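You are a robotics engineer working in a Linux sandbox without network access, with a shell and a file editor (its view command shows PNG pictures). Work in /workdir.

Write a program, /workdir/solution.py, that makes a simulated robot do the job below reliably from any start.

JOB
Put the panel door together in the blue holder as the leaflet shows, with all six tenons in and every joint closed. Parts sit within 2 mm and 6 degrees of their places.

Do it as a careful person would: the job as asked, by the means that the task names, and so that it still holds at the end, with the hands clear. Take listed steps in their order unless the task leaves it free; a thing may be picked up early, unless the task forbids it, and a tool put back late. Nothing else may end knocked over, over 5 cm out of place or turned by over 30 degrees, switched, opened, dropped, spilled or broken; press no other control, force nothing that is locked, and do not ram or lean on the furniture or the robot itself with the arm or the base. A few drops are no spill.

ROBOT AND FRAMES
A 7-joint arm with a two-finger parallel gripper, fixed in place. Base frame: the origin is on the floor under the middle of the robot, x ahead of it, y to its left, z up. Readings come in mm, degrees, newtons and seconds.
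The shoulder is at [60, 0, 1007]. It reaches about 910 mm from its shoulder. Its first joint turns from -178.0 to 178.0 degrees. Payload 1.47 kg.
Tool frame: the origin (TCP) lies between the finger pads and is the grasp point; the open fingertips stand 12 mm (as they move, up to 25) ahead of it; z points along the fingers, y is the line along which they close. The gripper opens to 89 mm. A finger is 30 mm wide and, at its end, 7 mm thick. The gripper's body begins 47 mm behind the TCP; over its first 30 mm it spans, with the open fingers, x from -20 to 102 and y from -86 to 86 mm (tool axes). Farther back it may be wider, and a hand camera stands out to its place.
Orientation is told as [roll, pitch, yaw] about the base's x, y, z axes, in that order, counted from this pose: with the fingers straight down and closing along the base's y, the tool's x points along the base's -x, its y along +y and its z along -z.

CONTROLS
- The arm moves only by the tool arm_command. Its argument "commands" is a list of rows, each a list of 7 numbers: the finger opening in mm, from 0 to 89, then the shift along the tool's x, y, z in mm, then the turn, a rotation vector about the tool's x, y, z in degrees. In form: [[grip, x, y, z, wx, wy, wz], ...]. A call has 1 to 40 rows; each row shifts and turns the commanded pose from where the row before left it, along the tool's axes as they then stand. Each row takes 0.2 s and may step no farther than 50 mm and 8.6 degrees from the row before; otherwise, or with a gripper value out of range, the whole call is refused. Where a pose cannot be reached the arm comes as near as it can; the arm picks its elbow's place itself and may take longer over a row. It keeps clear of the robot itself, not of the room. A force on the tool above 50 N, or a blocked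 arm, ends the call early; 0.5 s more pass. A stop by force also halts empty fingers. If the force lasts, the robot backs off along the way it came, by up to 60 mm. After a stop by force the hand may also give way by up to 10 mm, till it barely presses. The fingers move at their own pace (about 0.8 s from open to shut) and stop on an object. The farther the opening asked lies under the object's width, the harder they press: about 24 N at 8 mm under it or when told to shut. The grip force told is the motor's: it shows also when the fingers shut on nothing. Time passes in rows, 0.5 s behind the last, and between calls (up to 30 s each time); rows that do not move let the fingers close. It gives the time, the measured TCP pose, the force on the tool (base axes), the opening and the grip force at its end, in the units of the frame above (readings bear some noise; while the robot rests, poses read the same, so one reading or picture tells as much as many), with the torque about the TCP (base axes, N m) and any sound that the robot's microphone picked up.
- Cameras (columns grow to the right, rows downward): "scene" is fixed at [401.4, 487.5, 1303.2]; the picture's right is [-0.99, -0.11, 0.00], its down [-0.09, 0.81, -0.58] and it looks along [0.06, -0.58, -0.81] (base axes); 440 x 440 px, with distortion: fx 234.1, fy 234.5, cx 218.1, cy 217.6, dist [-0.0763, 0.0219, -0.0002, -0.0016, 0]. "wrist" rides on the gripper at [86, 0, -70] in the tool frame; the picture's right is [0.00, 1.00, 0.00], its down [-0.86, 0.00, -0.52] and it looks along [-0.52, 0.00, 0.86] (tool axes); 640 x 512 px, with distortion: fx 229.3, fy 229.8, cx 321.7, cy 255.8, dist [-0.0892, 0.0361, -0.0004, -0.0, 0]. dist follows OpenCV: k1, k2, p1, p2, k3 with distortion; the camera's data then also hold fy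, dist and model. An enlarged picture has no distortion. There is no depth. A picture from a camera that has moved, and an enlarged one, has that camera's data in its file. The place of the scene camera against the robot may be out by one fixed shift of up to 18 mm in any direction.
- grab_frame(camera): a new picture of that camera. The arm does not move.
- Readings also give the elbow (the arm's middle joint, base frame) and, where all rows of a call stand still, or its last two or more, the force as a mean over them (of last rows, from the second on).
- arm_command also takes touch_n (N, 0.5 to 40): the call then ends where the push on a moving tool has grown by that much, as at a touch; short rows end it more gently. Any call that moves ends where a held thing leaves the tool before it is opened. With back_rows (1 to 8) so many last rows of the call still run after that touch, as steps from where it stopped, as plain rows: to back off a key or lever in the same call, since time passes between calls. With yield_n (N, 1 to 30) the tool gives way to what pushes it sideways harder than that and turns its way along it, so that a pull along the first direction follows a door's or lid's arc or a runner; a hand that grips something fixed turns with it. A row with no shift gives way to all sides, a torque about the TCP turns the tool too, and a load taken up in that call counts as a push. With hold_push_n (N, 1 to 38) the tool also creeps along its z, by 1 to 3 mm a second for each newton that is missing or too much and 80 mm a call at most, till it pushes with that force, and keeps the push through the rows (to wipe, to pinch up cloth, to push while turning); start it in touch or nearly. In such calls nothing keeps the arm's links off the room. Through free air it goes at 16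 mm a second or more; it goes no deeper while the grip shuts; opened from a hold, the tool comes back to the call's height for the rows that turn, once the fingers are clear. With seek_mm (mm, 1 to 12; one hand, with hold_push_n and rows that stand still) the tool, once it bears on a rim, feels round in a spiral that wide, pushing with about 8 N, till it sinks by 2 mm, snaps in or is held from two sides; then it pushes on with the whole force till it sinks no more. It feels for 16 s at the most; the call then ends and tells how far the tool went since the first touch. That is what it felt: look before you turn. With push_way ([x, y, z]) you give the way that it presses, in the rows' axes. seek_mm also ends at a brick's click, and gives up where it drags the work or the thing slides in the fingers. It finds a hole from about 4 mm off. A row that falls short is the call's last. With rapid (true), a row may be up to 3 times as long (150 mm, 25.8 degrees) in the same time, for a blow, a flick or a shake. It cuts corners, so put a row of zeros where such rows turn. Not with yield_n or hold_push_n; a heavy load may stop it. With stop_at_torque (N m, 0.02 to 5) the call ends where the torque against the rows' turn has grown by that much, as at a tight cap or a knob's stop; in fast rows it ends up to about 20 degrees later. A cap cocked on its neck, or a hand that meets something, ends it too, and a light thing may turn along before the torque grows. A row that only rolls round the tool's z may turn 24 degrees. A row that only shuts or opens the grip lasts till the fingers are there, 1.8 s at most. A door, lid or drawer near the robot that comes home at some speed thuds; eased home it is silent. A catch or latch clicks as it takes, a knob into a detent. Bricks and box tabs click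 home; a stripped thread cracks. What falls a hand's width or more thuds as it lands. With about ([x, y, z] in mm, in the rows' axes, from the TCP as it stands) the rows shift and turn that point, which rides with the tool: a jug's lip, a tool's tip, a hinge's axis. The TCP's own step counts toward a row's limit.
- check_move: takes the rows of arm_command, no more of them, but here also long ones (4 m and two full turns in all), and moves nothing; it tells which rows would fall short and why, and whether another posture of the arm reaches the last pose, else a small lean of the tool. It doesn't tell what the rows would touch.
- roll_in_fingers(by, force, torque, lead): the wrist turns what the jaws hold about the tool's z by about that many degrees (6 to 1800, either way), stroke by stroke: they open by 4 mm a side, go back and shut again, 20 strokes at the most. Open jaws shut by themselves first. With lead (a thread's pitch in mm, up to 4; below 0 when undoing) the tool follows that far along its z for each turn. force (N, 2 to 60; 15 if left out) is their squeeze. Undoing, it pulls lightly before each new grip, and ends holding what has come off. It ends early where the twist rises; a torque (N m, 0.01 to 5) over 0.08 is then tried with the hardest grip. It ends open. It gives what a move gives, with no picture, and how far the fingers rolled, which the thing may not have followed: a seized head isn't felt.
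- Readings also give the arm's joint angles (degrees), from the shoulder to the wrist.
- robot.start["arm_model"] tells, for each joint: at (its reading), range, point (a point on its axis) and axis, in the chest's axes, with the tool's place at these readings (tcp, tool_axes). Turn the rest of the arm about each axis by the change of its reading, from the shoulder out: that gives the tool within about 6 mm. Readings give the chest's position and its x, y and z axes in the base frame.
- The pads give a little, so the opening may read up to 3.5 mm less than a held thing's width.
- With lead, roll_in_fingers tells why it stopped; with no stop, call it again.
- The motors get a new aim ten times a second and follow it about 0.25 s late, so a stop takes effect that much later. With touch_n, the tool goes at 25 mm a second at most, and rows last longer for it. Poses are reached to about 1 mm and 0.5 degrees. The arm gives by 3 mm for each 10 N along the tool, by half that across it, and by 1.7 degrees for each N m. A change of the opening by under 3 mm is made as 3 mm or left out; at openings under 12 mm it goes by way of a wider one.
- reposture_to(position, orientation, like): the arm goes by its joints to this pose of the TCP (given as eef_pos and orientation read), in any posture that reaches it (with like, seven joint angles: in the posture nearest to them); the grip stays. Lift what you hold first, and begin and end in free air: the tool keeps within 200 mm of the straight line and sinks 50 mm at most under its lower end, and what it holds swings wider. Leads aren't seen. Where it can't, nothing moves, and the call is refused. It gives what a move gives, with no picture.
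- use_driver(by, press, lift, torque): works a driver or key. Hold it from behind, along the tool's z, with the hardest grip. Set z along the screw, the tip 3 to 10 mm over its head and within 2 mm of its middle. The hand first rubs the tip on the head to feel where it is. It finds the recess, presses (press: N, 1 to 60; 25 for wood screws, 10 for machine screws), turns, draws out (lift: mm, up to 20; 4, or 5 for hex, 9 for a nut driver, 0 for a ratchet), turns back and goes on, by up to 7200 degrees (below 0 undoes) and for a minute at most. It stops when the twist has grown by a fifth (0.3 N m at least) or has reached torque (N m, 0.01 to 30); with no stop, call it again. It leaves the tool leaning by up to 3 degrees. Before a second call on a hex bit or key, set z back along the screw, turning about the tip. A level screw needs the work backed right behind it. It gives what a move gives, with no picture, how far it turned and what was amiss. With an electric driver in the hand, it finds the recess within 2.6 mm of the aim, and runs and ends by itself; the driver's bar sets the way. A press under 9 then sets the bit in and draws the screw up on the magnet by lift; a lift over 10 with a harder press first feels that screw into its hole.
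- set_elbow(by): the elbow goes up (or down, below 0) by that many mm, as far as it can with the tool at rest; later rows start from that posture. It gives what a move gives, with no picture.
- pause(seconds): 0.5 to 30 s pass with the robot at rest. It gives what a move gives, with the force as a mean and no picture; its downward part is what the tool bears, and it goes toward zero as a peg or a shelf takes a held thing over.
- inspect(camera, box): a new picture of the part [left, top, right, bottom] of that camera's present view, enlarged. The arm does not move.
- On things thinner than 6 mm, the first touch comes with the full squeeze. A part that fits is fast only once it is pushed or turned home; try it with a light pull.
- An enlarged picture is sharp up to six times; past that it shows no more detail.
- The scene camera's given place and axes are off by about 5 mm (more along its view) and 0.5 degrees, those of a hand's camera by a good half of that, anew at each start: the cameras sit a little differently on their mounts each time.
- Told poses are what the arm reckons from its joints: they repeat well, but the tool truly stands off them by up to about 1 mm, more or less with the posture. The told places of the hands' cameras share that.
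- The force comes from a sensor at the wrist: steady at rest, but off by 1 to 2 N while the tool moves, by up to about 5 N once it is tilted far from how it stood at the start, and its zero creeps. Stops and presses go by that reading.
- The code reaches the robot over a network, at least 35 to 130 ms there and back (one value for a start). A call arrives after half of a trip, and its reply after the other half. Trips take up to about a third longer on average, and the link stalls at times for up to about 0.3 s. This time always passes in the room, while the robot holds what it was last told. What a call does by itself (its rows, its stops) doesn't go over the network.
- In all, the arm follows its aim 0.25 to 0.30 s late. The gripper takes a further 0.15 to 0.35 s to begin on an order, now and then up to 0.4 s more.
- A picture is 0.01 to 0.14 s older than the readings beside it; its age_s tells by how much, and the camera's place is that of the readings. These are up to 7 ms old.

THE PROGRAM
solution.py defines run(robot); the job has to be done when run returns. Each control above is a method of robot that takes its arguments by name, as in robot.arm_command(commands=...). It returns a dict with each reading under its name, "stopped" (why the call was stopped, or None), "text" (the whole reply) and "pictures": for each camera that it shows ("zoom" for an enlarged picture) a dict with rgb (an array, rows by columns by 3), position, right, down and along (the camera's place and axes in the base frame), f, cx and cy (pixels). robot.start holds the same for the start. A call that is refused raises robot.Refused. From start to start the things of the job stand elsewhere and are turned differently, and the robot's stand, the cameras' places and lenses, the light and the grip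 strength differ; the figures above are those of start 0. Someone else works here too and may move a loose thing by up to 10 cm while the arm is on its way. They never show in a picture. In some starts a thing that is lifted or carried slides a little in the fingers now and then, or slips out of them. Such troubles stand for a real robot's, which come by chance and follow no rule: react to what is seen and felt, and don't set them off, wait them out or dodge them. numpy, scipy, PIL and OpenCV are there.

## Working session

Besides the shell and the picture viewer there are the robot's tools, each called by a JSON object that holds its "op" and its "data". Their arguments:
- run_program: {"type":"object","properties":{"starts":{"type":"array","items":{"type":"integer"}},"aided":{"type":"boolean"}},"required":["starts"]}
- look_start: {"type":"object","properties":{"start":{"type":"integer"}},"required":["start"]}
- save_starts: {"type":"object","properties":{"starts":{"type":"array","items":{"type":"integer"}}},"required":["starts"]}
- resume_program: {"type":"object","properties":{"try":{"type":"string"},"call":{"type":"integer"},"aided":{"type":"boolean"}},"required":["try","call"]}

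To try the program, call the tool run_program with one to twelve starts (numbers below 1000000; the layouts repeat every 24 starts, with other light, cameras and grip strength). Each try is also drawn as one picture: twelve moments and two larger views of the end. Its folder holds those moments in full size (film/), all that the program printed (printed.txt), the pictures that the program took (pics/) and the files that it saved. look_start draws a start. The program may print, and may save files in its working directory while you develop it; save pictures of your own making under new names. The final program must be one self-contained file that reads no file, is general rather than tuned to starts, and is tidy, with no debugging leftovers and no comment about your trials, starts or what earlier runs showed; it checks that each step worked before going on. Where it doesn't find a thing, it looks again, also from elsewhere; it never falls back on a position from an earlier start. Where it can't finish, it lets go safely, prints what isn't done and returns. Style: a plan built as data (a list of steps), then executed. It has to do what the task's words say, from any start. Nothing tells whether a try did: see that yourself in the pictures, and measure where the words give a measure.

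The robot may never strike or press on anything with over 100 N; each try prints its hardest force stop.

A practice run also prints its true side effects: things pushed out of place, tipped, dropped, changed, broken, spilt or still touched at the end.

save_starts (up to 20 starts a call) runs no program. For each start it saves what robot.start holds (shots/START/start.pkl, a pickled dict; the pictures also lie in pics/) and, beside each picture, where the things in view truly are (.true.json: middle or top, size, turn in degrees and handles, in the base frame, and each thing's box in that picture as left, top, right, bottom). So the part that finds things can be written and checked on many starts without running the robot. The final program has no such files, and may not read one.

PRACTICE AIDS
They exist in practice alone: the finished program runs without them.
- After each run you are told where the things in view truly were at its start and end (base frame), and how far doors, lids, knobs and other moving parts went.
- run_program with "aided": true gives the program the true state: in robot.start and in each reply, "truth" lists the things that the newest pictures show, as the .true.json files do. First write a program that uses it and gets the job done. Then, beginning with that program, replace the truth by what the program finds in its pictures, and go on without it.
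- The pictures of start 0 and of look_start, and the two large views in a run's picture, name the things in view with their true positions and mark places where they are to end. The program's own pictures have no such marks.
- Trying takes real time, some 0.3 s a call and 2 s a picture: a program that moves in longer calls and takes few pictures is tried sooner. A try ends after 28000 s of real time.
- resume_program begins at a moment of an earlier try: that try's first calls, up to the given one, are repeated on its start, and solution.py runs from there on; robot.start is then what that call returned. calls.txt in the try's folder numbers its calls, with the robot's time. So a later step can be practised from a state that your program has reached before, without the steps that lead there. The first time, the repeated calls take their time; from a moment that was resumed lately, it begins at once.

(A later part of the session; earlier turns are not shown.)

View /tmp/a.png

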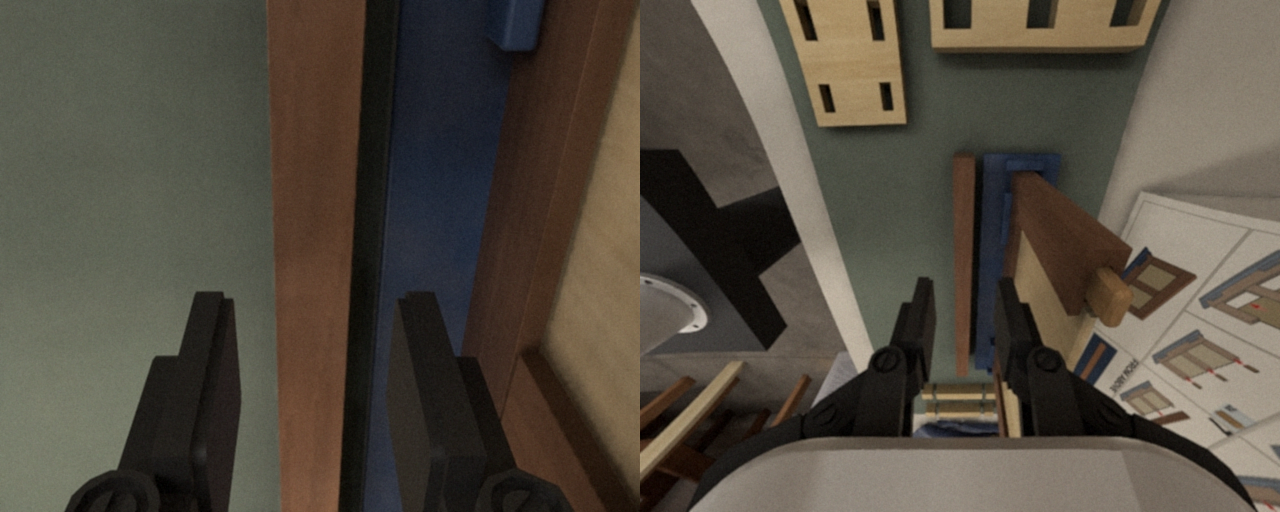

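```bash
cd /workdir; wc -l dev/p*.py; cat dev/p1_geom.py dev/p2_arm.py
```

```text
  151 dev/p1_geom.py
  210 dev/p2_arm.py
  129 dev/p3_shapes.py
  185 dev/p4_vision.py
  179 dev/p5_find.py
  152 dev/p6_plan.py
  237 dev/p7_look.py
  275 dev/p8_job.py
 1518 total
"""Assembles a frame-and-panel door in its holder, in the order of the leaflet.

Every part is found with the wrist camera by fitting its edges, and is measured
again in the fingers before it is joined. Lengths are in mm, angles in degrees,
and poses are 4x4 matrices. In a part's own frame x runs along the door, y
through it and z upwards.
"""
import itertools
from dataclasses import dataclass
from functools import cache, cached_property

import cv2
import numpy as np
from scipy import ndimage
from scipy.spatial.transform import Rotation


class Setback(Exception):
    """A step did not work out; it may be tried again."""


# ---------------------------------------------------------------- geometry

X, Y, Z = np.eye(3)
CORNERS = np.array(list(itertools.product((-1, 1), repeat=3)), float)


def frame(axes=None, origin=(0, 0, 0)):
    pose = np.eye(4)
    if axes is not None:
        pose[:3, :3] = axes
    pose[:3, 3] = origin
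    return pose


def shift(*offset):
    return frame(None, np.ravel(offset))


def spin(rotation_vector):
    return frame(cv2.Rodrigues(np.radians(np.array(rotation_vector, float)))[0])


def nudge(change):
    """The pose for three shifts followed by a rotation vector."""
    return shift(change[:3]) @ spin(change[3:6])


def inverse(pose):
    return frame(pose[:3, :3].T, -pose[:3, :3].T @ pose[:3, 3])


def difference(first, second):
    """The nudge, in the first pose's axes, that leads to the second."""
    step = inverse(first) @ second
    return np.r_[step[:3, 3], Rotation.from_matrix(step[:3, :3]).as_rotvec(degrees=True)]


def distance(first, second):
    """How far two poses lie apart, in mm and in degrees."""
    step = difference(first, second)
    return np.linalg.norm(step[:3]), np.linalg.norm(step[3:])


def carry(pose, points):
    return np.asarray(points, float) @ pose[:3, :3].T + pose[:3, 3]


def unit(vectors):
    return vectors / np.maximum(np.linalg.norm(vectors, axis=-1, keepdims=True), 1e-9)


def wrap(angle):
    return (angle + 180) % 360 - 180


def heading(vectors):
    return np.degrees(np.arctan2(vectors[..., 1], vectors[..., 0]))


def angle_between(first, second):
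    return np.degrees(np.arccos(np.clip(unit(first) @ unit(second), -1, 1)))


def slab_passage(start, rays, half):
    """How far along each ray it enters and leaves a box that lies round the origin."""
    near, far = (-half - start) / (rays + 1e-9), (half - start) / (rays + 1e-9)
    return np.minimum(near, far).max(-1), np.maximum(near, far).min(-1)


class Boxes:
    """A solid made of boxes."""

    def __init__(self, poses=(), halves=()):
        self.poses = np.reshape(poses, (-1, 4, 4))
        self.halves = np.reshape(halves, (-1, 3))

    @classmethod
    def spanning(cls, *spans):
        """Boxes from spans (x0, x1, y0, y1, z0, z1)."""
        spans = np.array(spans, float).reshape(-1, 3, 2)
        return cls([shift(middle) for middle in spans.mean(2)], np.ptp(spans, axis=2) / 2)

    def __add__(self, other):
        return Boxes(np.concatenate([self.poses, other.poses]),
                     np.concatenate([self.halves, other.halves]))

    def at(self, *poses):
        return Boxes(np.concatenate([pose @ self.poses for pose in poses]),
                     np.tile(self.halves, (len(poses), 1)))

    def grown(self, margin):
        return Boxes(self.poses, np.maximum(self.halves + margin, 0.01))

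    def corners(self):
        local = CORNERS * self.halves[:, None]
        return (local @ self.poses[:, :3, :3].transpose(0, 2, 1)
                + self.poses[:, None, :3, 3]).reshape(-1, 3)

    def clearance(self, other, enough=40.0):
        """A lower bound of the gap to other boxes; negative where they overlap."""
        apart = other.poses[None, :, :3, 3] - self.poses[:, None, :3, 3]
        own, their = ((np.abs(b.poses[:, :3, :3]) @ b.halves[..., None])[..., 0]
                      for b in (self, other))
        i, j = np.nonzero((np.abs(apart) - own[:, None] - their[None]).max(2) < enough)
        if not len(i):
            return enough
        a = self.poses[i, :3, :3].transpose(0, 2, 1)
        b = other.poses[j, :3, :3].transpose(0, 2, 1)
        axes = np.concatenate([a, b, unit(np.cross(a[:, :, None], b[:, None])).reshape(-1, 9, 3)], 1)
        reach = (np.abs(axes @ a.transpose(0, 2, 1)) @ self.halves[i, :, None]
                 + np.abs(axes @ b.transpose(0, 2, 1)) @ other.halves[j, :, None])
        gaps = (np.abs(axes @ apart[i, j, :, None]) - reach)[..., 0]
        gaps[np.linalg.norm(axes, axis=2) < 0.5] = -np.inf
        return min(enough, gaps.max(1).min())

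    def contain(self, points):
        inside = np.zeros(len(points), bool)
        for pose, half in zip(self.poses, self.halves):
            inside |= (np.abs(carry(inverse(pose), points)) <= half).all(1)
        return inside

    def hide(self, points, eye):
        """Which points cannot be seen from the eye."""
        hidden = np.zeros(len(points), bool)
        for pose, half in zip(self.poses, self.halves):
            enter, leave = slab_passage(carry(inverse(pose), eye), (points - eye) @ pose[:3, :3], half)
            hidden |= (enter < leave) & (enter < 1) & (leave > 0)
        return hidden


# ---------------------------------------------------------------- arm and hand

TOOL_DOWN = frame(np.diag([-1.0, 1.0, -1.0]))
WIDE_OPEN = 89.0
CAMERA_PLACE = np.array([86.0, 0.0, -70.0])
HAND_BODY = Boxes.spanning(
    (-20, 20, -50, 50, -77, -47), (-36, 36, -50, 50, -150, -77), (-64, -30, -16, 16, -125, -80),
    (-46, 46, -46, 46, -290, -150))
HAND_CAMERA = Boxes.spanning((72, 106, -15, 15, -100, -64), (30, 85, -7, 7, -135, -85))


def fingertip(opening):
    """How far the fingertips stand ahead of the TCP; they swing on 55 mm links."""
    return np.sqrt(55.0 ** 2 - (opening / 2 - 8.9) ** 2) - 29.8


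def finger_boxes(opening):
    pad, tip = opening / 2, fingertip(opening)
    finger = [(15, pad, pad + 7, tip - 12, tip), (15, pad, pad + 12, tip - 37, tip - 12),
              (16, pad, pad + 26, tip - 60, tip - 37), (14, 20, max(pad + 42, 56), -80, tip - 52)]
    return Boxes.spanning(*[(-x, x, side * y0, side * y1, z0, z1)
                            for x, y0, y1, z0, z1 in finger for side in (1, -1)])


def hand_boxes(opening):
    return finger_boxes(opening) + HAND_BODY + HAND_CAMERA


def tool_pose(place, yaw, lean=(0, 0)):
    """The tool turned about the vertical, then leant by a horizontal rotation vector."""
    return shift(place) @ spin([*lean, 0]) @ spin(Z * yaw) @ TOOL_DOWN


def yaw_of(tools):
    return np.degrees(np.arctan2(-tools[..., 1, 0] - tools[..., 0, 1], tools[..., 1, 1] - tools[..., 0, 0]))


def lean_of(tools):
    return np.degrees(np.arccos(np.clip(-tools[..., 2, 2], -1, 1)))


def straight(start, end, step=40.0, turn=7.5):
    """Evenly spaced poses after the start, up to the end."""
    change = difference(start, end)
    count = int(max(np.linalg.norm(change[:3]) / step, np.linalg.norm(change[3:]) / turn)) + 1
    return [start @ nudge(change * (i + 1) / count) for i in range(count)]


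def nearest_on(path, pose):
    """The pose on the path that is nearest to a given one, or that one if it lies well off the path."""
    fine = [path[0]] + [stop for pair in zip(path, path[1:]) for stop in straight(*pair, 0.5, 0.2)]
    best = min(fine, key=lambda stop: np.abs((stop - pose) * (200, 200, 200, 1)).sum())
    return best if np.all(np.less(distance(best, pose), (4, 1.5))) else pose


class Kinematics:
    """What the arm can reach, from the model that the robot tells."""

    def __init__(self, start):
        model = start["arm_model"]
        chest = frame(np.transpose(start["chest axes"]), start["chest position"])
        self.rest = np.array(model["at"])
        self.limits = np.array(model["range"])
        self.points = carry(chest, model["point"])
        self.axes = unit(np.array(model["axis"]) @ chest[:3, :3].T)
        self.tool = chest @ frame(np.transpose(model["tool_axes"]), model["tcp"])
        self.shoulder, elbow, wrist = self.points[[1, 3, 5]]
        self.span = np.linalg.norm(elbow - self.shoulder) + np.linalg.norm(wrist - elbow)
        wrist = carry(inverse(self.tool), wrist)
        self.wrist_back, self.wrist_aside = -wrist[2], np.linalg.norm(wrist[:2])

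    def bearing(self, places):
        return heading(places[..., :2] - self.shoulder[:2])

    def twist(self, tools):
        """The tool's yaw, counted from where its camera faces away from the robot."""
        return wrap(yaw_of(tools) - self.bearing(tools[..., :3, 3]) - 180)

    def wrist(self, tools):
        along = tools[..., :3, 2]
        hub = tools[..., :3, 3] - along * self.wrist_back
        inward = self.shoulder - hub
        return hub + unit(inward - along * (inward * along).sum(-1, keepdims=True)) * self.wrist_aside

    def spare_reach(self, tools):
        length = np.linalg.norm(self.wrist(tools) - self.shoulder, axis=-1)
        return np.minimum(self.span - length, length - 170)

    def forearm(self, pose):
        """A box around the wrist and the near half of the forearm."""
        wrist = self.wrist(pose)
        along = unit(self.shoulder + Z * 100 - wrist)
        across = unit(np.cross(Z, along))
        axes = np.c_[along, across, np.cross(along, across)]
        return Boxes(frame(axes, wrist + along * 70), (120, 70, 52))

    def forward(self, joints):
        chain, points, axes = np.eye(4), [], []
        for point, axis, angle in zip(self.points, self.axes, joints - self.rest):
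            points.append(carry(chain, point))
            axes.append(chain[:3, :3] @ axis)
            chain = chain @ shift(point) @ spin(axis * angle) @ shift(-point)
        return chain @ self.tool, np.array(points), np.array(axes)

    def elbow_up(self, pose):
        """Joint angles that reach the pose with the elbow on top."""
        joints = np.array([self.bearing(pose[:3, 3]), 20, 0, 90, 0, 70, -self.twist(pose)], float)
        for _ in range(60):
            tool, points, axes = self.forward(joints)
            error = difference(tool, pose).reshape(2, 3) @ tool[:3, :3].T
            error = np.r_[np.degrees(error[0] / 300), error[1]]
            jacobian = np.r_[np.cross(axes, tool[:3, 3] - points).T / 300, axes.T]
            solver = jacobian.T @ np.linalg.inv(jacobian @ jacobian.T + 1e-4 * np.eye(6))
            upright = np.eye(7)[2] * -0.3 * joints[2]
            step = solver @ error + (np.eye(7) - solver @ jacobian) @ upright
            joints = np.clip(joints + step / max(1, np.abs(step).max() / 20), *self.limits.T)
        return joints

    def sweep(self, start, end):
        """Poses that lead round the robot, turning the way that the wrist allows."""
        def coordinates(pose):
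            place = pose[:3, 3]
            lean = unit(np.cross(-Z, pose[:3, 2])) * lean_of(pose)
            return np.r_[np.linalg.norm(place[:2] - self.shoulder[:2]), self.bearing(place), place[2],
                         self.twist(pose), lean[:2]]

        def pose_at(radius, bearing, height, twist, *lean):
            place = self.shoulder * (1, 1, 0) + carry(spin(Z * bearing), (radius, 0, height))
            return tool_pose(place, twist + bearing + 180, lean)

        first = coordinates(start)
        change = coordinates(end) - first
        length = np.linalg.norm([change[0], np.radians(change[1]) * first[0], change[2]])
        turn = np.linalg.norm([change[1] + change[3], *change[4:]])
        count = int(max(length / 35, turn / 7)) + 1
        return [pose_at(*first + change * (i + 1) / count) for i in range(count - 1)] + [end]


class Arm:
    """The robot's controls, in base-frame poses."""

    def __init__(self, robot):
        self.robot = robot
        self.kinematics = Kinematics(robot.start)
        self.note(robot.start)
        self.aim = self.tool
        self.opening = min(self.gap, WIDE_OPEN)

    def note(self, reply):
        turn = Rotation.from_euler("xyz", reply["orientation"], degrees=True)
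        self.tool = frame(turn.as_matrix(), reply["eef_pos"]) @ TOOL_DOWN
        self.force = np.array(reply["force"])
        self.gap = reply["finger_gap"]
        self.joints = np.array(reply["joint angles"])
        self.elbow = np.array(reply["elbow"])
        self.stopped = reply["stopped"]

    def follow(self, poses, **options):
        """Moves through the poses; returns False if the robot ended the move early."""
        path = [self.aim]
        for pose in poses:
            path += straight(path[-1], pose, 48, 8.4)
        for first in range(0, len(path) - 1, 40):
            leg = path[first:first + 41]
            rows = [[float(self.opening), *difference(a, b).tolist()] for a, b in zip(leg, leg[1:])]
            self.note(self.robot.arm_command(commands=rows, **options))
            self.aim = leg[-1]
            if self.stopped or distance(self.aim, self.tool)[0] > 12:
                self.aim = nearest_on(leg, self.tool)
                return False
        return True

    def move(self, pose, step=40.0, **options):
        return self.follow(straight(self.aim, pose, step), **options)

    def resync(self):
        """In free air the tool stands at its aim, so the reckoning may be corrected."""
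        error = difference(self.aim, self.tool)
        far_off = np.linalg.norm(error[:3]) > 2 or np.linalg.norm(error[3:]) > 0.8
        self.aim = self.aim @ nudge(error * (1.0 if far_off else 0.3))

    def settle_at(self, pose, points):
        """Goes to a pose, and tries again while the joints' coarse steps leave these points aside."""
        for _ in range(4):
            self.follow(straight(self.aim, pose) + [pose])
            aside = carry(self.tool @ inverse(pose), points) - points
            if np.linalg.norm(aside[:, :2], axis=1).max() < 0.6:
                break
            self.resync()

    def keep_elbow_up(self):
        kinematics = self.kinematics
        sag = kinematics.forward(kinematics.elbow_up(self.aim))[1][3, 2] - self.elbow[2]
        if sag > 40:
            self.note(self.robot.set_elbow(by=float(sag)))

    def set_fingers(self, opening):
        self.opening = float(np.clip(opening, 0, WIDE_OPEN))
        self.follow([self.aim] * 2)

    def rest(self):
        self.note(self.robot.pause(seconds=0.5))

    def reposture(self, pose):
        angles = Rotation.from_matrix((pose @ TOOL_DOWN)[:3, :3]).as_euler("xyz", degrees=True)
        self.note(self.robot.reposture_to(position=pose[:3, 3].tolist(), orientation=angles.tolist(),
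                                          like=self.kinematics.elbow_up(pose).tolist()))
        self.aim = pose if distance(pose, self.tool)[0] < 3 else self.tool
```

```bash
cd /workdir; cat dev/p3_shapes.py dev/p4_vision.py
```

```text
# ---------------------------------------------------------------- the kit

def ring(*corners):
    return list(zip(corners, corners[1:] + corners[:1]))


def oblong(x0, x1, y0, y1):
    return [(x0, y0), (x1, y0), (x1, y1), (x0, y1)]


def rim(outline, z):
    return ring(*[(x, y, z) for x, y in outline])


def prism(outline, z0, z1):
    """The edges of an upright prism."""
    return rim(outline, z0) + rim(outline, z1) + [((x, y, z0), (x, y, z1)) for x, y in outline]


def blocks(spans):
    return [edge for span in spans for edge in prism(oblong(*span[:4]), *span[4:])]


def centred(*halves):
    return [(-x, x, -y, y, -z, z) for x, y, z in halves]


class Shape:
    """A thing's edges and solid, its colour, and the half turns that leave it the same."""

    def __init__(self, name, edges, solid, colour=None, half_turns=()):
        self.name, self.colour = name, colour
        self.edges = np.array(edges, float)
        self.solid = solid if isinstance(solid, Boxes) else Boxes.spanning(*solid)
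        self.half = np.abs(self.edges).max((0, 1))
        self.hull = Boxes(np.eye(4), self.half)
        self.symmetries = [np.eye(4)] + [spin(axis * 180) for axis in half_turns]

    def only(self, edges, solid=None):
        return Shape(self.name, edges, solid or self.solid, self.colour)


RESTING = [np.eye(4), spin(Y * 90), spin(X * 90)]
JOINT_SPACING = 150.0
BOARD_TOP, TABLE_TOP = -10.0, -19.0
STILE_SLOTS = [edge for x0, x1, y in [(-160.2, -139.8, 4.2), (-137.7, -12.3, 3.5), (-10.2, 10.2, 4.2),
                                      (12.3, 137.7, 3.5), (139.8, 160.2, 4.2)]
               for edge in rim(oblong(x0, x1, -y, y), 20)]
RAIL_GROOVE = [edge for y in (-3.5, 3.5)
               for edge in ring((12.3, y, -62.5), (20, y, -62.5), (20, y, 62.5), (12.3, y, 62.5))[:3]]


def rail_shape(name, both_grooved):
    grooved = [(20, -10), (20, -3.5), (12.3, -3.5), (12.3, 3.5), (20, 3.5), (20, 10)]
    other = grooved if both_grooved else [(20, -10), (20, 10)]
    mortise = oblong(-10.2, 10.2, -4.2, 4.2)
    edges = prism(grooved + [(-x, -y) for x, y in other], -62.5, 62.5) + rim(mortise, 62.5) + rim(mortise, -62.5)
    spans = [(-20, 20, 3.5, 10, -62.5, 62.5), (-20, 20, -10, -3.5, -62.5, 62.5),
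             (-12.3 if both_grooved else -20, 12.3, -10, 10, -62.5, 62.5)]
    return Shape(name, edges, spans, "brown", [X, Y, Z] if both_grooved else [X])


def tenon_shape():
    def octagon(x, y, cut):
        half = [(x, cut - y), (x, y - cut), (x - cut, y), (cut - x, y)]
        return half + [(-a, -b) for a, b in half]

    tip = octagon(8.8, 2.8, 1.3)
    edges = prism(octagon(10, 4, 2), -16, 16) + rim(tip, 18) + rim(tip, -18)
    spans = centred((10, 2, 16), (9, 3, 16), (8, 4, 16), (8.8, 1.5, 18), (7.5, 2.8, 18))
    return Shape("tenon", edges, spans, "pale", [X, Y, Z])


def panel_shape():
    tip = oblong(-59.8, 59.8, -1.8, 1.8)
    edges = prism(oblong(-61, 61, -3, 3), -67, 67) + rim(tip, 69) + rim(tip, -69)
    return Shape("panel", edges, centred((61, 3, 67), (59.8, 1.8, 69)), "pale", [X, Y, Z])


def holder_shape():
    spans = [(-185, 185, -40, 40, BOARD_TOP, 0)]
    for end in (1, -1):
        spans += [(end * 170.7, end * 180.5, -18, 18, 0, 14)]
        spans += [(end * 90, end * 150, side * 10.7, side * 18.5, 0, 17.5) for side in (1, -1)]
    return Shape("holder", blocks(spans), spans, "blue")


def leaflet_shape():
    """Its origin lies on the table, under the middle of the sheet's lower edge."""
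    print_marks = [edge for span in [(8.5, 192, 25, 64.5), (16, 184.3, 40, 49.5), (-210, 210, 0, 300)]
                   for edge in rim(oblong(*span), 0)]
    solid = Boxes.spanning((-210, 210, 0, 300, -4, 0)).at(LEAFLET_FACE) + Boxes.spanning((-210, 210, 1, 193, 0, 4))
    return Shape("leaflet", carry(LEAFLET_FACE, print_marks), solid)


# The parts board and its racks are told in the holder's frame.
BOARD_SPAN = (-390, 390, -225, 105, TABLE_TOP, BOARD_TOP)
RACK_SPANS = [(-332, -268, -86, 86, BOARD_TOP, 10), (-357, -213, -201, -114, BOARD_TOP, 2),
              (250, 270, -150, 4, BOARD_TOP, 12), (330, 350, -150, 4, BOARD_TOP, 12)]
TENON_SOCKETS = [shift(x, y, 8) for y in (-130, -185) for x in (-235, -285, -335)]
PANEL_SLOTS = [shift(300, y, 59) for y in (-23, -123)]
LEAFLET_FACE = shift(0, 0, 5.7) @ spin(X * 60)
LEAFLET_MARK = carry(LEAFLET_FACE, (100, 45, 0))

STILE = Shape("stile", blocks(centred((170, 10, 20))) + STILE_SLOTS, centred((170, 10, 20)), "brown", [Z])
END_RAIL = rail_shape("end rail", False)
MIDDLE_RAIL = rail_shape("middle rail", True)
TENON = tenon_shape()
PANEL = panel_shape()
HOLDER = holder_shape()
LEAFLET = leaflet_shape()
RACKS = Shape("racks", blocks(RACK_SPANS), RACK_SPANS, "pale")
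BOARD = Shape("parts board", blocks([BOARD_SPAN]), [BOARD_SPAN])
FINGERS = Shape("open fingers", [
    edge for side in (1, -1) for edge in np.array([
        ((14.55, 51.87, -6.3), (14.55, 51.87, 5.7)), ((14.39, 47.3, 9.7), (14.39, 50.7, 9.7)),
        ((-9.45, 44.4, 9.84), (8.55, 44.4, 9.84)), ((-15.23, 44.4, -21.3), (-15.23, 44.4, 4.7))]) * (1, side, 1)], [])


def assembly(things):
    """One shape out of several, each given with its pose."""
    solid = sum((shape.solid.at(pose) for shape, pose in things), Boxes())
    edges = np.concatenate([carry(pose, shape.edges) for shape, pose in things])
    return Shape("assembly", edges, solid)


FIXTURES = assembly([(shape, np.eye(4)) for shape in (HOLDER, RACKS, BOARD)])


# ---------------------------------------------------------------- pictures and edge fitting

class View:
    """One picture of the wrist camera, with the hand as it stood then."""

    def __init__(self, picture, tool, opening, camera):
        self.rgb = picture["rgb"]
        self.told = frame(np.c_[picture["right"], picture["down"], picture["along"]], picture["position"])
        self.focal = np.array([picture["f"], picture.get("fy", picture["f"])])
        self.centre = np.array([picture["cx"], picture["cy"]])
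        self.distortion = picture.get("dist", np.zeros(5))
        self.tool, self.camera = tool, camera
        self.hand = (finger_boxes(opening) + HAND_BODY).at(tool)

    @property
    def pose(self):
        return self.pose_with(np.eye(4))

    def pose_with(self, remount):
        return self.tool @ remount @ self.camera.mount @ inverse(self.tool) @ self.told

    @property
    def eye(self):
        return self.pose[:3, 3]

    def project(self, points, pose=None):
        """Pixels of base-frame points; those behind the camera land far outside."""
        local = carry(inverse(self.pose if pose is None else pose), points)
        x, y = (local[..., i] / np.maximum(local[..., 2], 1e-3) for i in (0, 1))
        k1, k2, p1, p2, k3 = self.distortion
        r2 = np.minimum(x * x + y * y, 5.0)
        radial = 1 + r2 * (k1 + r2 * (k2 + r2 * k3))
        bent = np.stack([x * radial + 2 * p1 * x * y + p2 * (r2 + 2 * x * x),
                         y * radial + 2 * p2 * x * y + p1 * (r2 + 2 * y * y)], -1)
        return bent * self.focal + self.centre

    def rays(self, pixels):
        """Unit directions of pixels, in the camera's axes."""
        lens = np.array([[self.focal[0], 0, self.centre[0]], [0, self.focal[1], self.centre[1]], [0, 0, 1]])
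        flat = cv2.undistortPoints(np.array(pixels, float).reshape(-1, 1, 2), lens,
                                   np.array(self.distortion, float))[:, 0]
        return unit(np.c_[flat, np.ones(len(flat))])

    @cached_property
    def all_rays(self):
        pixels = np.indices(self.rgb.shape[:2])[::-1].transpose(1, 2, 0)
        return self.rays(pixels).reshape(self.rgb.shape).astype(np.float32)

    def on_plane(self, pixels, height):
        rays = self.rays(pixels) @ self.pose[:3, :3].T
        return self.eye + rays * (height - self.eye[2]) / np.minimum(rays[:, 2:], -1e-3)

    def within(self, pixels, margin=2):
        return ((pixels >= margin) & (pixels < np.array(self.rgb.shape[1::-1]) - 1 - margin)).all(-1)

    def sees(self, points, screens):
        seen = self.within(self.project(points))
        seen[seen] = ~(screens + self.hand).hide(points[seen], self.eye)
        return seen


def sample(image, pixels):
    """Interpolated values of an image at an array of pixels."""
    flat = np.clip(pixels.reshape(-1, 2), -10, 5000).astype(np.float32)
    grid = np.resize(flat, ((len(flat) + 999) // 1000, 1000, 2))
    values = cv2.remap(image, grid, None, cv2.INTER_LINEAR, borderMode=cv2.BORDER_REPLICATE)
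    return values.reshape(-1, *image.shape[2:])[:len(flat)].reshape(*pixels.shape[:-1], *image.shape[2:])


def edge_points(shape, pose, view, screens, count):
    """Points on the shape's visible edges: own-frame places, pixels and picture normals."""
    starts, spans = shape.edges[:, 0], shape.edges[:, 1] - shape.edges[:, 0]
    fine = np.linspace(0, 1, 25)[:, None, None]
    traced = view.project(carry(pose, starts + spans * fine))
    lengths = np.linalg.norm(np.diff(traced, axis=0), axis=2) * view.within(traced[1:]) * view.within(traced[:-1])
    spacing = max(5.0, lengths.sum() / count)
    numbers = np.where(lengths.sum(0) > 5, np.maximum(lengths.sum(0) / spacing, 3), 0).astype(int)
    owner = np.repeat(np.arange(len(starts)), numbers)
    if not len(owner):
        return np.zeros((0, 3)), np.zeros((0, 2)), np.zeros((0, 2)), owner
    part = np.concatenate([
        np.interp((np.arange(n) + 1) / (n + 1) * lengths[:, i].sum(),
                  np.r_[0, np.cumsum(lengths[:, i] + 1e-9)], fine.ravel())
        for i, n in enumerate(numbers)])
    local = starts[owner] + spans[owner] * part[:, None]
    seen = view.sees(carry(pose, local), screens + shape.solid.grown(-0.05).at(pose))
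    local, owner = local[seen], owner[seen]
    pixels = view.project(carry(pose, local))
    along = unit(view.project(carry(pose, local + unit(spans[owner]) * 0.1)) - pixels)
    return local, pixels, along[:, ::-1] * (1, -1), owner


def edge_candidates(view, pixels, normals, reach, keep=6):
    """Where the colour steps along each normal, in pixels, and how clearly (0 to 1)."""
    offsets = np.arange(-reach - 3, reach + 4)
    beside = np.arange(-3, 4)[:, None, None] * (normals[:, ::-1] * (1, -1))[:, None, None]
    grid = pixels[:, None, None] + offsets[:, None] * normals[:, None, None] + beside
    profile = sample(view.rgb.astype(np.float32), grid).mean(1)
    slope = np.linalg.norm(ndimage.gaussian_filter1d(profile, 0.9, axis=1, order=1), axis=2)
    before, here, after = slope[:, 2:-4], slope[:, 3:-3], slope[:, 4:-2]
    contrast = np.maximum(here - 0.9, 0) / (profile[:, 3:-3].mean(2) + 25)
    clearness = contrast / (contrast + 0.025) * (here > before) * (here >= after)
    places = offsets[3:-3] + np.clip(0.5 * (after - before) / (2 * here - before - after + 1e-6), -0.5, 0.5)
    best = np.argsort(-clearness, axis=1)[:, :keep]
    return np.take_along_axis(places, best, 1), np.take_along_axis(clearness, best, 1)


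@dataclass
class Fit:
    pose: np.ndarray
    support: float
    points: int
    mount: np.ndarray


def best_change(jacobian, places, clearness, spread, centre, search):
    """The change of parameters that lays the edge points on the edge candidates."""
    prior = np.diag(1 / spread ** 2) * len(jacobian) / 60

    def best_of(changes, blur):
        for width in np.geomspace(blur, 0.7, 10):
            misses = places - (changes @ jacobian.T)[..., None]
            weights = clearness * np.exp(-0.5 * (misses / width) ** 2)
            score = weights.max(2).mean(1)
            weights /= (weights.sum(2, keepdims=True) + 0.15) * width ** 2
            normal = (jacobian.T * weights.sum(2)[:, None]) @ jacobian + prior
            pull = (weights * places).sum(2) @ jacobian + prior @ centre
            changes = np.linalg.solve(normal, pull[..., None])[..., 0]
        return changes[np.argmax(score - 0.002 * (((changes - centre) / spread) ** 2).sum(1))]

    if not search:
        return best_of(np.zeros((1, len(spread))), 1.5)
    blur = max(1.5, 0.2 * np.sqrt(((jacobian * spread) ** 2).sum(1).mean()))
    trials = np.random.default_rng(0).normal(size=(3000, len(spread))) * spread
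    trials *= np.linspace(0, 1.3, len(trials))[:, None] ** 0.5
    some = slice(None, None, max(1, len(jacobian) // 200))
    reach = int(np.abs(places).max()) + 2
    steps = np.arange(-reach, reach + 1)[:, None]
    table = (clearness[some, None] * np.exp(-0.5 * ((steps - places[some, None]) / blur) ** 2)).max(2)
    index = np.clip(np.rint(trials @ jacobian[some].T).astype(int) + reach, 0, 2 * reach)
    scores = table[np.arange(len(table)), index].sum(1)
    change = best_of(trials[np.r_[0, np.argsort(-scores)[:15]]], blur)
    # Few edges tell some directions apart, so each direction is also searched by itself.
    ways = np.linalg.svd(jacobian * spread, full_matrices=False)[2][:5] * spread
    return best_of(change + (np.linspace(-3, 3, 15)[:, None, None] * ways).reshape(-1, len(spread)), 1.5)


def fit_edges(shape, pose, views, spread, screens=Boxes(), axes=None):
    """Refines a pose until the shape's edges lie on those in the views.

    The spread tells how far off the pose may be, as a nudge in the given axes
    (else the shape's own). Six more numbers let the camera's mount vary too.
    """
    spread = np.array(spread, float)
    axes = pose if axes is None else axes
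    grip = inverse(axes) @ pose
    change, support, total = np.zeros(len(spread)), 0.0, 0

    def unpack(values):
        return axes @ nudge(values) @ grip, nudge(values[6:]) if len(values) > 6 else np.eye(4)

    for stage in range(3):
        rows = []
        for view in views:
            placed, mount = unpack(change)
            local, _, normals, _ = edge_points(shape, placed, view, screens, 400)
            if len(local) < 4:
                continue
            pixels = [view.project(carry(moved, local), view.pose_with(mounted)) for moved, mounted
                      in map(unpack, change + np.r_[[0 * change], 0.01 * np.eye(len(change))])]
            jacobian = ((np.array(pixels[1:]) - pixels[0]) * normals).sum(2).T / 0.01
            typical = np.sqrt(((jacobian * spread) ** 2).sum(1).mean())
            reach = int(np.clip(3 * typical, 5, 90)) if stage == 0 else 5
            rows.append((jacobian, *edge_candidates(view, pixels[0], normals, reach, 10 if stage == 0 else 4)))
        if not rows:
            return Fit(pose, 0.0, 0, np.eye(4))
        jacobian, places, clearness = (np.concatenate(column) for column in zip(*rows))
        step = best_change(jacobian, places, clearness, spread, -change, stage == 0)
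        change = change + step
        near = np.abs(places - (jacobian @ step)[:, None]) < 1.2
        support, total = ((clearness * near).max(1) > 0.2).mean(), len(jacobian)
    placed, mount = unpack(change)
    return Fit(placed, support, total, mount)
```

```bash
cd /workdir; cat dev/p5_find.py dev/p6_plan.py
```

```text
# ---------------------------------------------------------------- finding things by their colour

def tints(view):
    """Logarithms of red and of blue, each against green."""
    logs = np.log(cv2.GaussianBlur(view.rgb.astype(np.float32), (0, 0), 0.9) + 3)
    return logs[..., [0, 2]] - logs[..., [1]]


def likeness(view, colour):
    """How well each pixel has the colour, from 0 to 1; the parts board is the reference."""
    def ramp(values, low, high):
        return np.clip((values - low) / (high - low), 0, 1)

    red, blue = np.moveaxis(tints(view) - np.float32(view.camera.board_tint), 2, 0)
    warmth, purple = red - blue, red + 0.8 * blue
    if colour == "blue":
        return ramp(-warmth, 0.2, 0.4)
    if colour == "brown":
        return ramp(warmth, 0.18, 0.36) * ramp(purple, 0.11, 0.21)
    return ramp(warmth, 0.13, 0.27) * ramp(purple, 0.25, 0.15)


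def depth_map(view, solid):
    """For each pixel, how far from the camera it meets the solid."""
    depth = np.full(view.rgb.shape[:2], 1e4, np.float32)
    wires = np.array(blocks(centred((1, 1, 1))), float)
    wires = np.linspace(wires[:, 0], wires[:, 1], 9).reshape(-1, 3)
    for pose, half in zip(solid.poses, solid.halves):
        points = carry(pose, wires * half)
        points = points[(points - view.eye) @ view.pose[:3, 2] > 5]
        if len(points):
            (left, top), (right, bottom) = np.clip(
                np.percentile(view.project(points), (0, 100), axis=0) + [[-2], [3]], 0, 4000).astype(int)
            window = depth[top:bottom, left:right]
            rays = view.all_rays[top:bottom, left:right] @ (view.pose[:3, :3].T @ pose[:3, :3])
            enter, leave = slab_passage(carry(inverse(pose), view.eye), rays, half)
            window[:] = np.minimum(window, np.where((enter < leave) & (leave > 0), enter, 1e4))
    return depth


def blue_patches(view, height):
    """Middle, heading, length and width of each blue patch, as if it lay level at that height."""
    mask = cv2.morphologyEx((likeness(view, "blue") > 0.5).astype(np.uint8), cv2.MORPH_OPEN, np.ones((3, 3)))
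    patches = []
    for contour in cv2.findContours(mask, cv2.RETR_EXTERNAL, cv2.CHAIN_APPROX_NONE)[0]:
        if cv2.contourArea(contour) > 250 and view.within(contour[:, 0], 1).all():
            middle, sides, angle = cv2.minAreaRect(view.on_plane(contour[:, 0], height)[:, :2].astype(np.float32))
            patches.append((np.r_[middle, height], angle + 90 * (sides[1] > sides[0]), max(sides), min(sides)))
    return patches


def find_holder(view):
    """The holder's pose from one wide view, or None. Its known length tells how far off it is."""
    fits = []
    for middle, yaw, length, width in blue_patches(view, view.eye[2] - 400):
        if 3.6 < length / max(width, 1) < 5.4:
            place = view.eye + (middle - view.eye) * 376 / length
            for half_turn in (0, 180):
                fit = Fit(shift(place) @ spin(Z * (yaw + half_turn)), 0, 0, None)
                for spread in ((4, 4, 8, 0.4, 0.4, 1), (2, 2, 3, 0.4, 0.4, 0.4)):
                    fit = fit_edges(FIXTURES, fit.pose, [view], spread)
                fits.append(fit)
    best = max(fits, key=lambda fit: fit.support, default=None)
    if best is None or best.support < 0.6:
        return None
    return shift(best.pose[:3, 3]) @ spin(Z * heading(best.pose[:3, 0]))


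def find_leaflet(views, holder):
    """The leaflet's pose from the blue figure on it, or None."""
    table = holder[2, 3] + TABLE_TOP
    for view in views:
        for middle, yaw, length, width in blue_patches(view, table + LEAFLET_MARK[2]):
            if 160 < length < 230 and width < 110:
                yaw += 180 * (abs(wrap(yaw - heading(holder[:3, 0]))) > 90)
                fit = Fit(shift(middle) @ spin(Z * yaw) @ shift(-LEAFLET_MARK), 0, 0, None)
                for spread in ((6, 6, 0.3, 0.1, 0.1, 3), (2, 2, 0.3, 0.1, 0.1, 0.5)):
                    fit = fit_edges(LEAFLET, fit.pose, views, spread)
                if fit.support > 0.6:
                    return fit.pose
    return None


def skin(shape):
    """Points spread over the shape's hull, each with the area vector that it stands for."""
    counts = np.clip(np.rint(shape.half / shape.half.min() * 1.6), 3, 8).astype(int)
    inner = shape.half - np.minimum(0.25 * shape.half, 2.5)
    ticks = [np.linspace(-half, half, count) for count, half in zip(counts, inner)]
    points, areas = [], []
    for axis, side in itertools.product(range(3), (1, -1)):
        face = list(itertools.product(*ticks[:axis], [side * (shape.half[axis] - 0.5)], *ticks[axis + 1:]))
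        points += face
        areas += [np.eye(3)[axis] * 2 * shape.half.prod() / shape.half[axis] / len(face)] * len(face)
    return np.array(points), np.array(areas)


class Evidence:
    """Where the views show a colour (+1) or lack it (-1), unless known things account for that."""

    def __init__(self, views, colour, known):
        self.views, self.maps = views, []
        self.solid = sum((shape.solid.at(pose) for shape, pose in known), Boxes())
        alike = sum((shape.solid.at(pose) for shape, pose in known if shape.colour == colour), Boxes())
        for view in views:
            values = 2 * likeness(view, colour) - 1
            values[(depth_map(view, alike.grown(2)) < 1e4) & (values > 0)] = 0
            values[[0, -1]] = values[:, [0, -1]] = 0
            self.maps.append(np.dstack([values, depth_map(view, self.solid.grown(1) + view.hand.grown(2))]))

    def at(self, index, points):
        view = self.views[index]
        values, depth = np.moveaxis(sample(self.maps[index], view.project(points)), -1, 0)
        return values * (np.linalg.norm(points - view.eye, axis=-1) < depth + 4)

    def hull(self, points):
        """The points that have the colour in several views and lack it in none."""
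        votes = np.zeros(len(points))
        for index in range(len(self.views)):
            here = self.at(index, points)
            points, votes = points[here > -0.5], (votes + here)[here > -0.5]
        points = points[votes > min(1.5, len(self.views) - 0.5)]
        return points[~self.solid.grown(2).contain(points)]

    def cover(self, shape, poses):
        """For each pose, the evidence under the shape's outlines, and the area that bears any."""
        points, areas = skin(shape)
        turns = poses[:, :3, :3].transpose(0, 2, 1)
        points, areas = points @ turns + poses[:, None, :3, 3], areas @ turns
        total, sight = np.zeros((2, len(poses)))
        for index, view in enumerate(self.views):
            weights = np.abs((areas * unit(points - view.eye)).sum(2))
            here = self.at(index, points)
            total += (weights * here).sum(1)
            sight += (weights * (here != 0)).sum(1)
        return total, sight

    def fill(self, shape, pose):
        """How well the shape's outlines are filled, from -1 to 1; None if it is hardly in sight."""
        total, sight = self.cover(shape, pose[None])
        return total[0] / sight[0] if sight[0] > 2 * shape.half.prod() / np.median(shape.half) else None

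    def search(self, shape, points, floor):
        """Poses in which the shape covers most of the colour: one for each way to rest, one leaning."""
        chance = np.random.default_rng(0)
        seeds = self.hull(points)
        levers = np.sqrt((shape.half ** 2).sum() - shape.half ** 2)
        found = []
        for resting in [*RESTING, None] if len(seeds) else ():
            poses = np.tile(np.eye(4), (1500, 1, 1))
            poses[:, :3, 3] = chance.choice(seeds, len(poses))
            if resting is None:
                poses[:, :3, :3], free = Rotation.random(len(poses), random_state=chance).as_matrix(), np.ones(3)
            else:
                poses[:, :3, :3] = Rotation.from_rotvec(Z * chance.uniform(0, np.pi, (len(poses), 1))).as_matrix()
                poses, free = poses @ resting, np.abs(resting[2, :3])
            for step in np.geomspace(0.3 * np.median(shape.half) + 3, 0.5, 14):
                poses[:, 2, 3] = np.maximum(poses[:, 2, 3], floor + np.abs(poses[:, 2, :3]) @ shape.half)
                best = poses[np.argsort(-self.cover(shape, poses)[0])[:20]]
                sizes = chance.normal(size=(240, 6)) * step * (chance.random((240, 6)) < 0.6)
                steps = np.tile(np.eye(4), (240, 1, 1))
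                steps[:, :3, 3] = sizes[:, :3] * np.sqrt(shape.half / np.median(shape.half))
                steps[:, :3, :3] = Rotation.from_rotvec(sizes[:, 3:] * free / levers).as_matrix()
                poses = np.r_[best, np.tile(best, (12, 1, 1)) @ steps]
            found.append(best[0])
        return found


def edge_votes(shape, edges, pose, views, screens):
    """How many points of these edges of the shape are in sight, and how many of them show."""
    seen = shown = 0
    for view in views:
        _, pixels, normals, _ = edge_points(shape.only(edges), pose, view, screens, 100)
        if len(pixels):
            places, clearness = edge_candidates(view, pixels, normals, 5, 4)
            seen += len(pixels)
            shown += ((clearness * (np.abs(places) < 1.5)).max(1) > 0.35).sum()
    return seen, shown


# ---------------------------------------------------------------- planning grasps and routes

# In the holder's frame: the table, and the room beyond its end that the hand keeps out of.
FURNITURE = Boxes.spanning((-460, 1500, -280, 700, -80, TABLE_TOP), (-1500, -515, -190, 700, -80, 135))
# Where the pads may bear on each kind of part; the least area of contact, and one that makes a sure grip.
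HOLDS = {
    STILE: ([X * x for x in (0, 25, -25, 50, -50)], 250, 550),
    END_RAIL: ([Z * z for z in (46, -46, 34, -34, 20, -20)], 200, 700),
    MIDDLE_RAIL: ([Z * z for z in (46, -46, 34, -34, 20, -20)], 200, 700),
    PANEL: ([np.array([x, 0, z]) for x in (0, 30, -30) for z in (52, -52, 62, -62)], 250, 650),
    TENON: ([np.array([x, 0, z]) for x in (0, 4, -4) for z in (14, -14, 9, -9)], 140, 220),
}
PAD = np.array([(x, 0, -z) for x in np.arange(-14, 15, 2) for z in np.arange(3, 37, 2)], float)
FINGER_ROOM = 11.0
STAND_OFF = 55.0
LIFT = 35.0


def raised(poses, height):
    return shift(Z * height) @ poses


def backed(tools, length=STAND_OFF):
    return tools @ shift(-Z * length)


@dataclass
class Grasp:
    """The tool's pose and the middle of the contact, both in the part's frame."""
    tool: np.ndarray
    contact: np.ndarray
    width: float
    cost: float

    @property
    def opening(self):
        return self.width + FINGER_ROOM


@cache
def grasps_of(shape):
    holds, least_area, sure_area = HOLDS[shape]
    grasps = []
    for axis, side, turn in itertools.product((0, 1), (1, -1), range(0, 360, 15)):
        width, closing = 2 * shape.half[axis], np.eye(3)[axis] * side
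        approach = carry(spin(closing * turn), -Z)
        axes = np.c_[np.cross(closing, approach), closing, approach]
        for hold, bite in itertools.product(holds, (-9, -6, -3, 0, 3, 6, 10) if width < 50 else ()):
            tip = frame(axes, hold + approach * bite)
            pad = carry(tip, PAD)
            pad = pad[shape.hull.contain(pad)]
            share = 4 * len(pad) / sure_area
            tool = backed(tip, fingertip(width))
            if 4 * len(pad) > least_area and (HAND_BODY + HAND_CAMERA).at(tool).clearance(shape.hull) > 6:
                cost = 3 * max(0, 1 - share) + 0.8 * (axis == 0) + 0.1 * share
                grasps.append(Grasp(tool, pad.mean(0), width, cost))
    return grasps


@dataclass
class Transfer:
    """A way to bring a part to a goal: the grasp, and the part's pose at the goal."""
    grasp: Grasp
    goal: np.ndarray
    cost: float

    @property
    def tool(self):
        return self.goal @ self.grasp.tool


class Planner:
    """Finds poses and paths that the arm can reach and that keep clear of given obstacles."""

    def __init__(self, kinematics):
        self.kinematics = kinematics

    def reaches(self, tools):
        return (self.kinematics.spare_reach(tools) > 12) & (np.abs(self.kinematics.twist(tools)) < 135)

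    def room(self, tool, carried, obstacles):
        """The clearance of the arm's end, with the boxes that ride on the tool."""
        return (carried.at(tool) + self.kinematics.forearm(tool)).clearance(obstacles)

    def posture_costs(self, shape, pose, rise):
        """For each grasp, how awkward it is to hold a part so; infinite beyond the arm's reach."""
        grasps = grasps_of(shape)
        tools = pose @ np.array([grasp.tool for grasp in grasps])
        levers = np.linalg.norm(np.array([grasp.contact for grasp in grasps]) @ pose[:2, :3].T, axis=1)
        costs = ((lean_of(tools) / 35) ** 2 + levers * shape.half.prod() / 1e6
                 + np.abs(self.kinematics.twist(tools)) / 600)
        within = self.reaches(np.array([tools, raised(tools, rise), backed(tools)])).all(0)
        return np.where(within & (lean_of(tools) < 62), costs, np.inf)

    def tightness(self, tool, grasp, obstacles, rise):
        """The cost of little room for the hand at a grasp, on coming and on leaving."""
        opened, closed = hand_boxes(grasp.opening), hand_boxes(grasp.width)
        room = np.inf
        for stop, hand in [(tool, opened + closed), (backed(tool, STAND_OFF / 2), opened), (backed(tool), opened),
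                           (raised(tool, rise / 2), closed), (raised(tool, rise), closed)]:
            room = min(room, self.room(stop, hand, obstacles))
            if room < 1.5:
                return np.inf
        return 0.3 * max(0, 7 - room)

    def transfer(self, shape, pose, goals, rise, obstacles):
        """The best transfer of a part to one of the goals, which it enters from `rise` above; or None."""
        grasps = grasps_of(shape)
        goals = [goal @ turn for goal in goals for turn in shape.symmetries]
        costs = (np.array([grasp.cost for grasp in grasps]) + self.posture_costs(shape, pose, LIFT) / 2
                 + np.array([self.posture_costs(shape, goal, rise) for goal in goals]))
        best, picks = Transfer(None, None, np.inf), {}
        for i, j in zip(*np.unravel_index(np.argsort(costs, axis=None), costs.shape)):
            if costs[i, j] >= best.cost - 0.05:
                break
            if j not in picks:
                picks[j] = self.tightness(pose @ grasps[j].tool, grasps[j], obstacles, LIFT)
            cost = costs[i, j] + picks[j]
            if cost < best.cost:
                cost += self.tightness(goals[i] @ grasps[j].tool, grasps[j], obstacles, rise)
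            if cost < best.cost:
                best = Transfer(grasps[j], goals[i], cost)
        return best if best.grasp else None

    def drawn_in(self, pose):
        """The pose, brought towards the robot until it is within reach."""
        inward = unit((self.kinematics.shoulder - pose[:3, 3]) * (1, 1, 0))
        for _ in range(60):
            if self.kinematics.spare_reach(pose) > 12:
                break
            pose = shift(inward * 6) @ pose
        return pose

    def route(self, start, end, carried, obstacles):
        """The lowest path from one pose to another that keeps well clear, or None."""
        def clear(poses, margin):
            return all(self.room(pose, carried, obstacles) >= margin for pose in poses)

        snug = [min(self.room(pose, carried, obstacles) - 0.5, 6) for pose in (start, end)]
        for margin, rise in itertools.product((24, 10), range(0, 330, 20)):
            height = min(start[2, 3], end[2, 3]) + rise
            first, last = (self.drawn_in(raised(pose, max(0, height - pose[2, 3]))) for pose in (start, end))
            if not clear([first, last], margin):
                continue
            across = [self.drawn_in(pose) for pose in self.kinematics.sweep(first, last)]
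            finely = [pose for pair in zip([first] + across, across) for pose in straight(*pair, 18)]
            if (clear(finely, margin) and clear(straight(start, first, 10), snug[0])
                    and clear(straight(last, end, 10), snug[1])):
                return straight(start, first) + across + straight(last, end)
        return None
```

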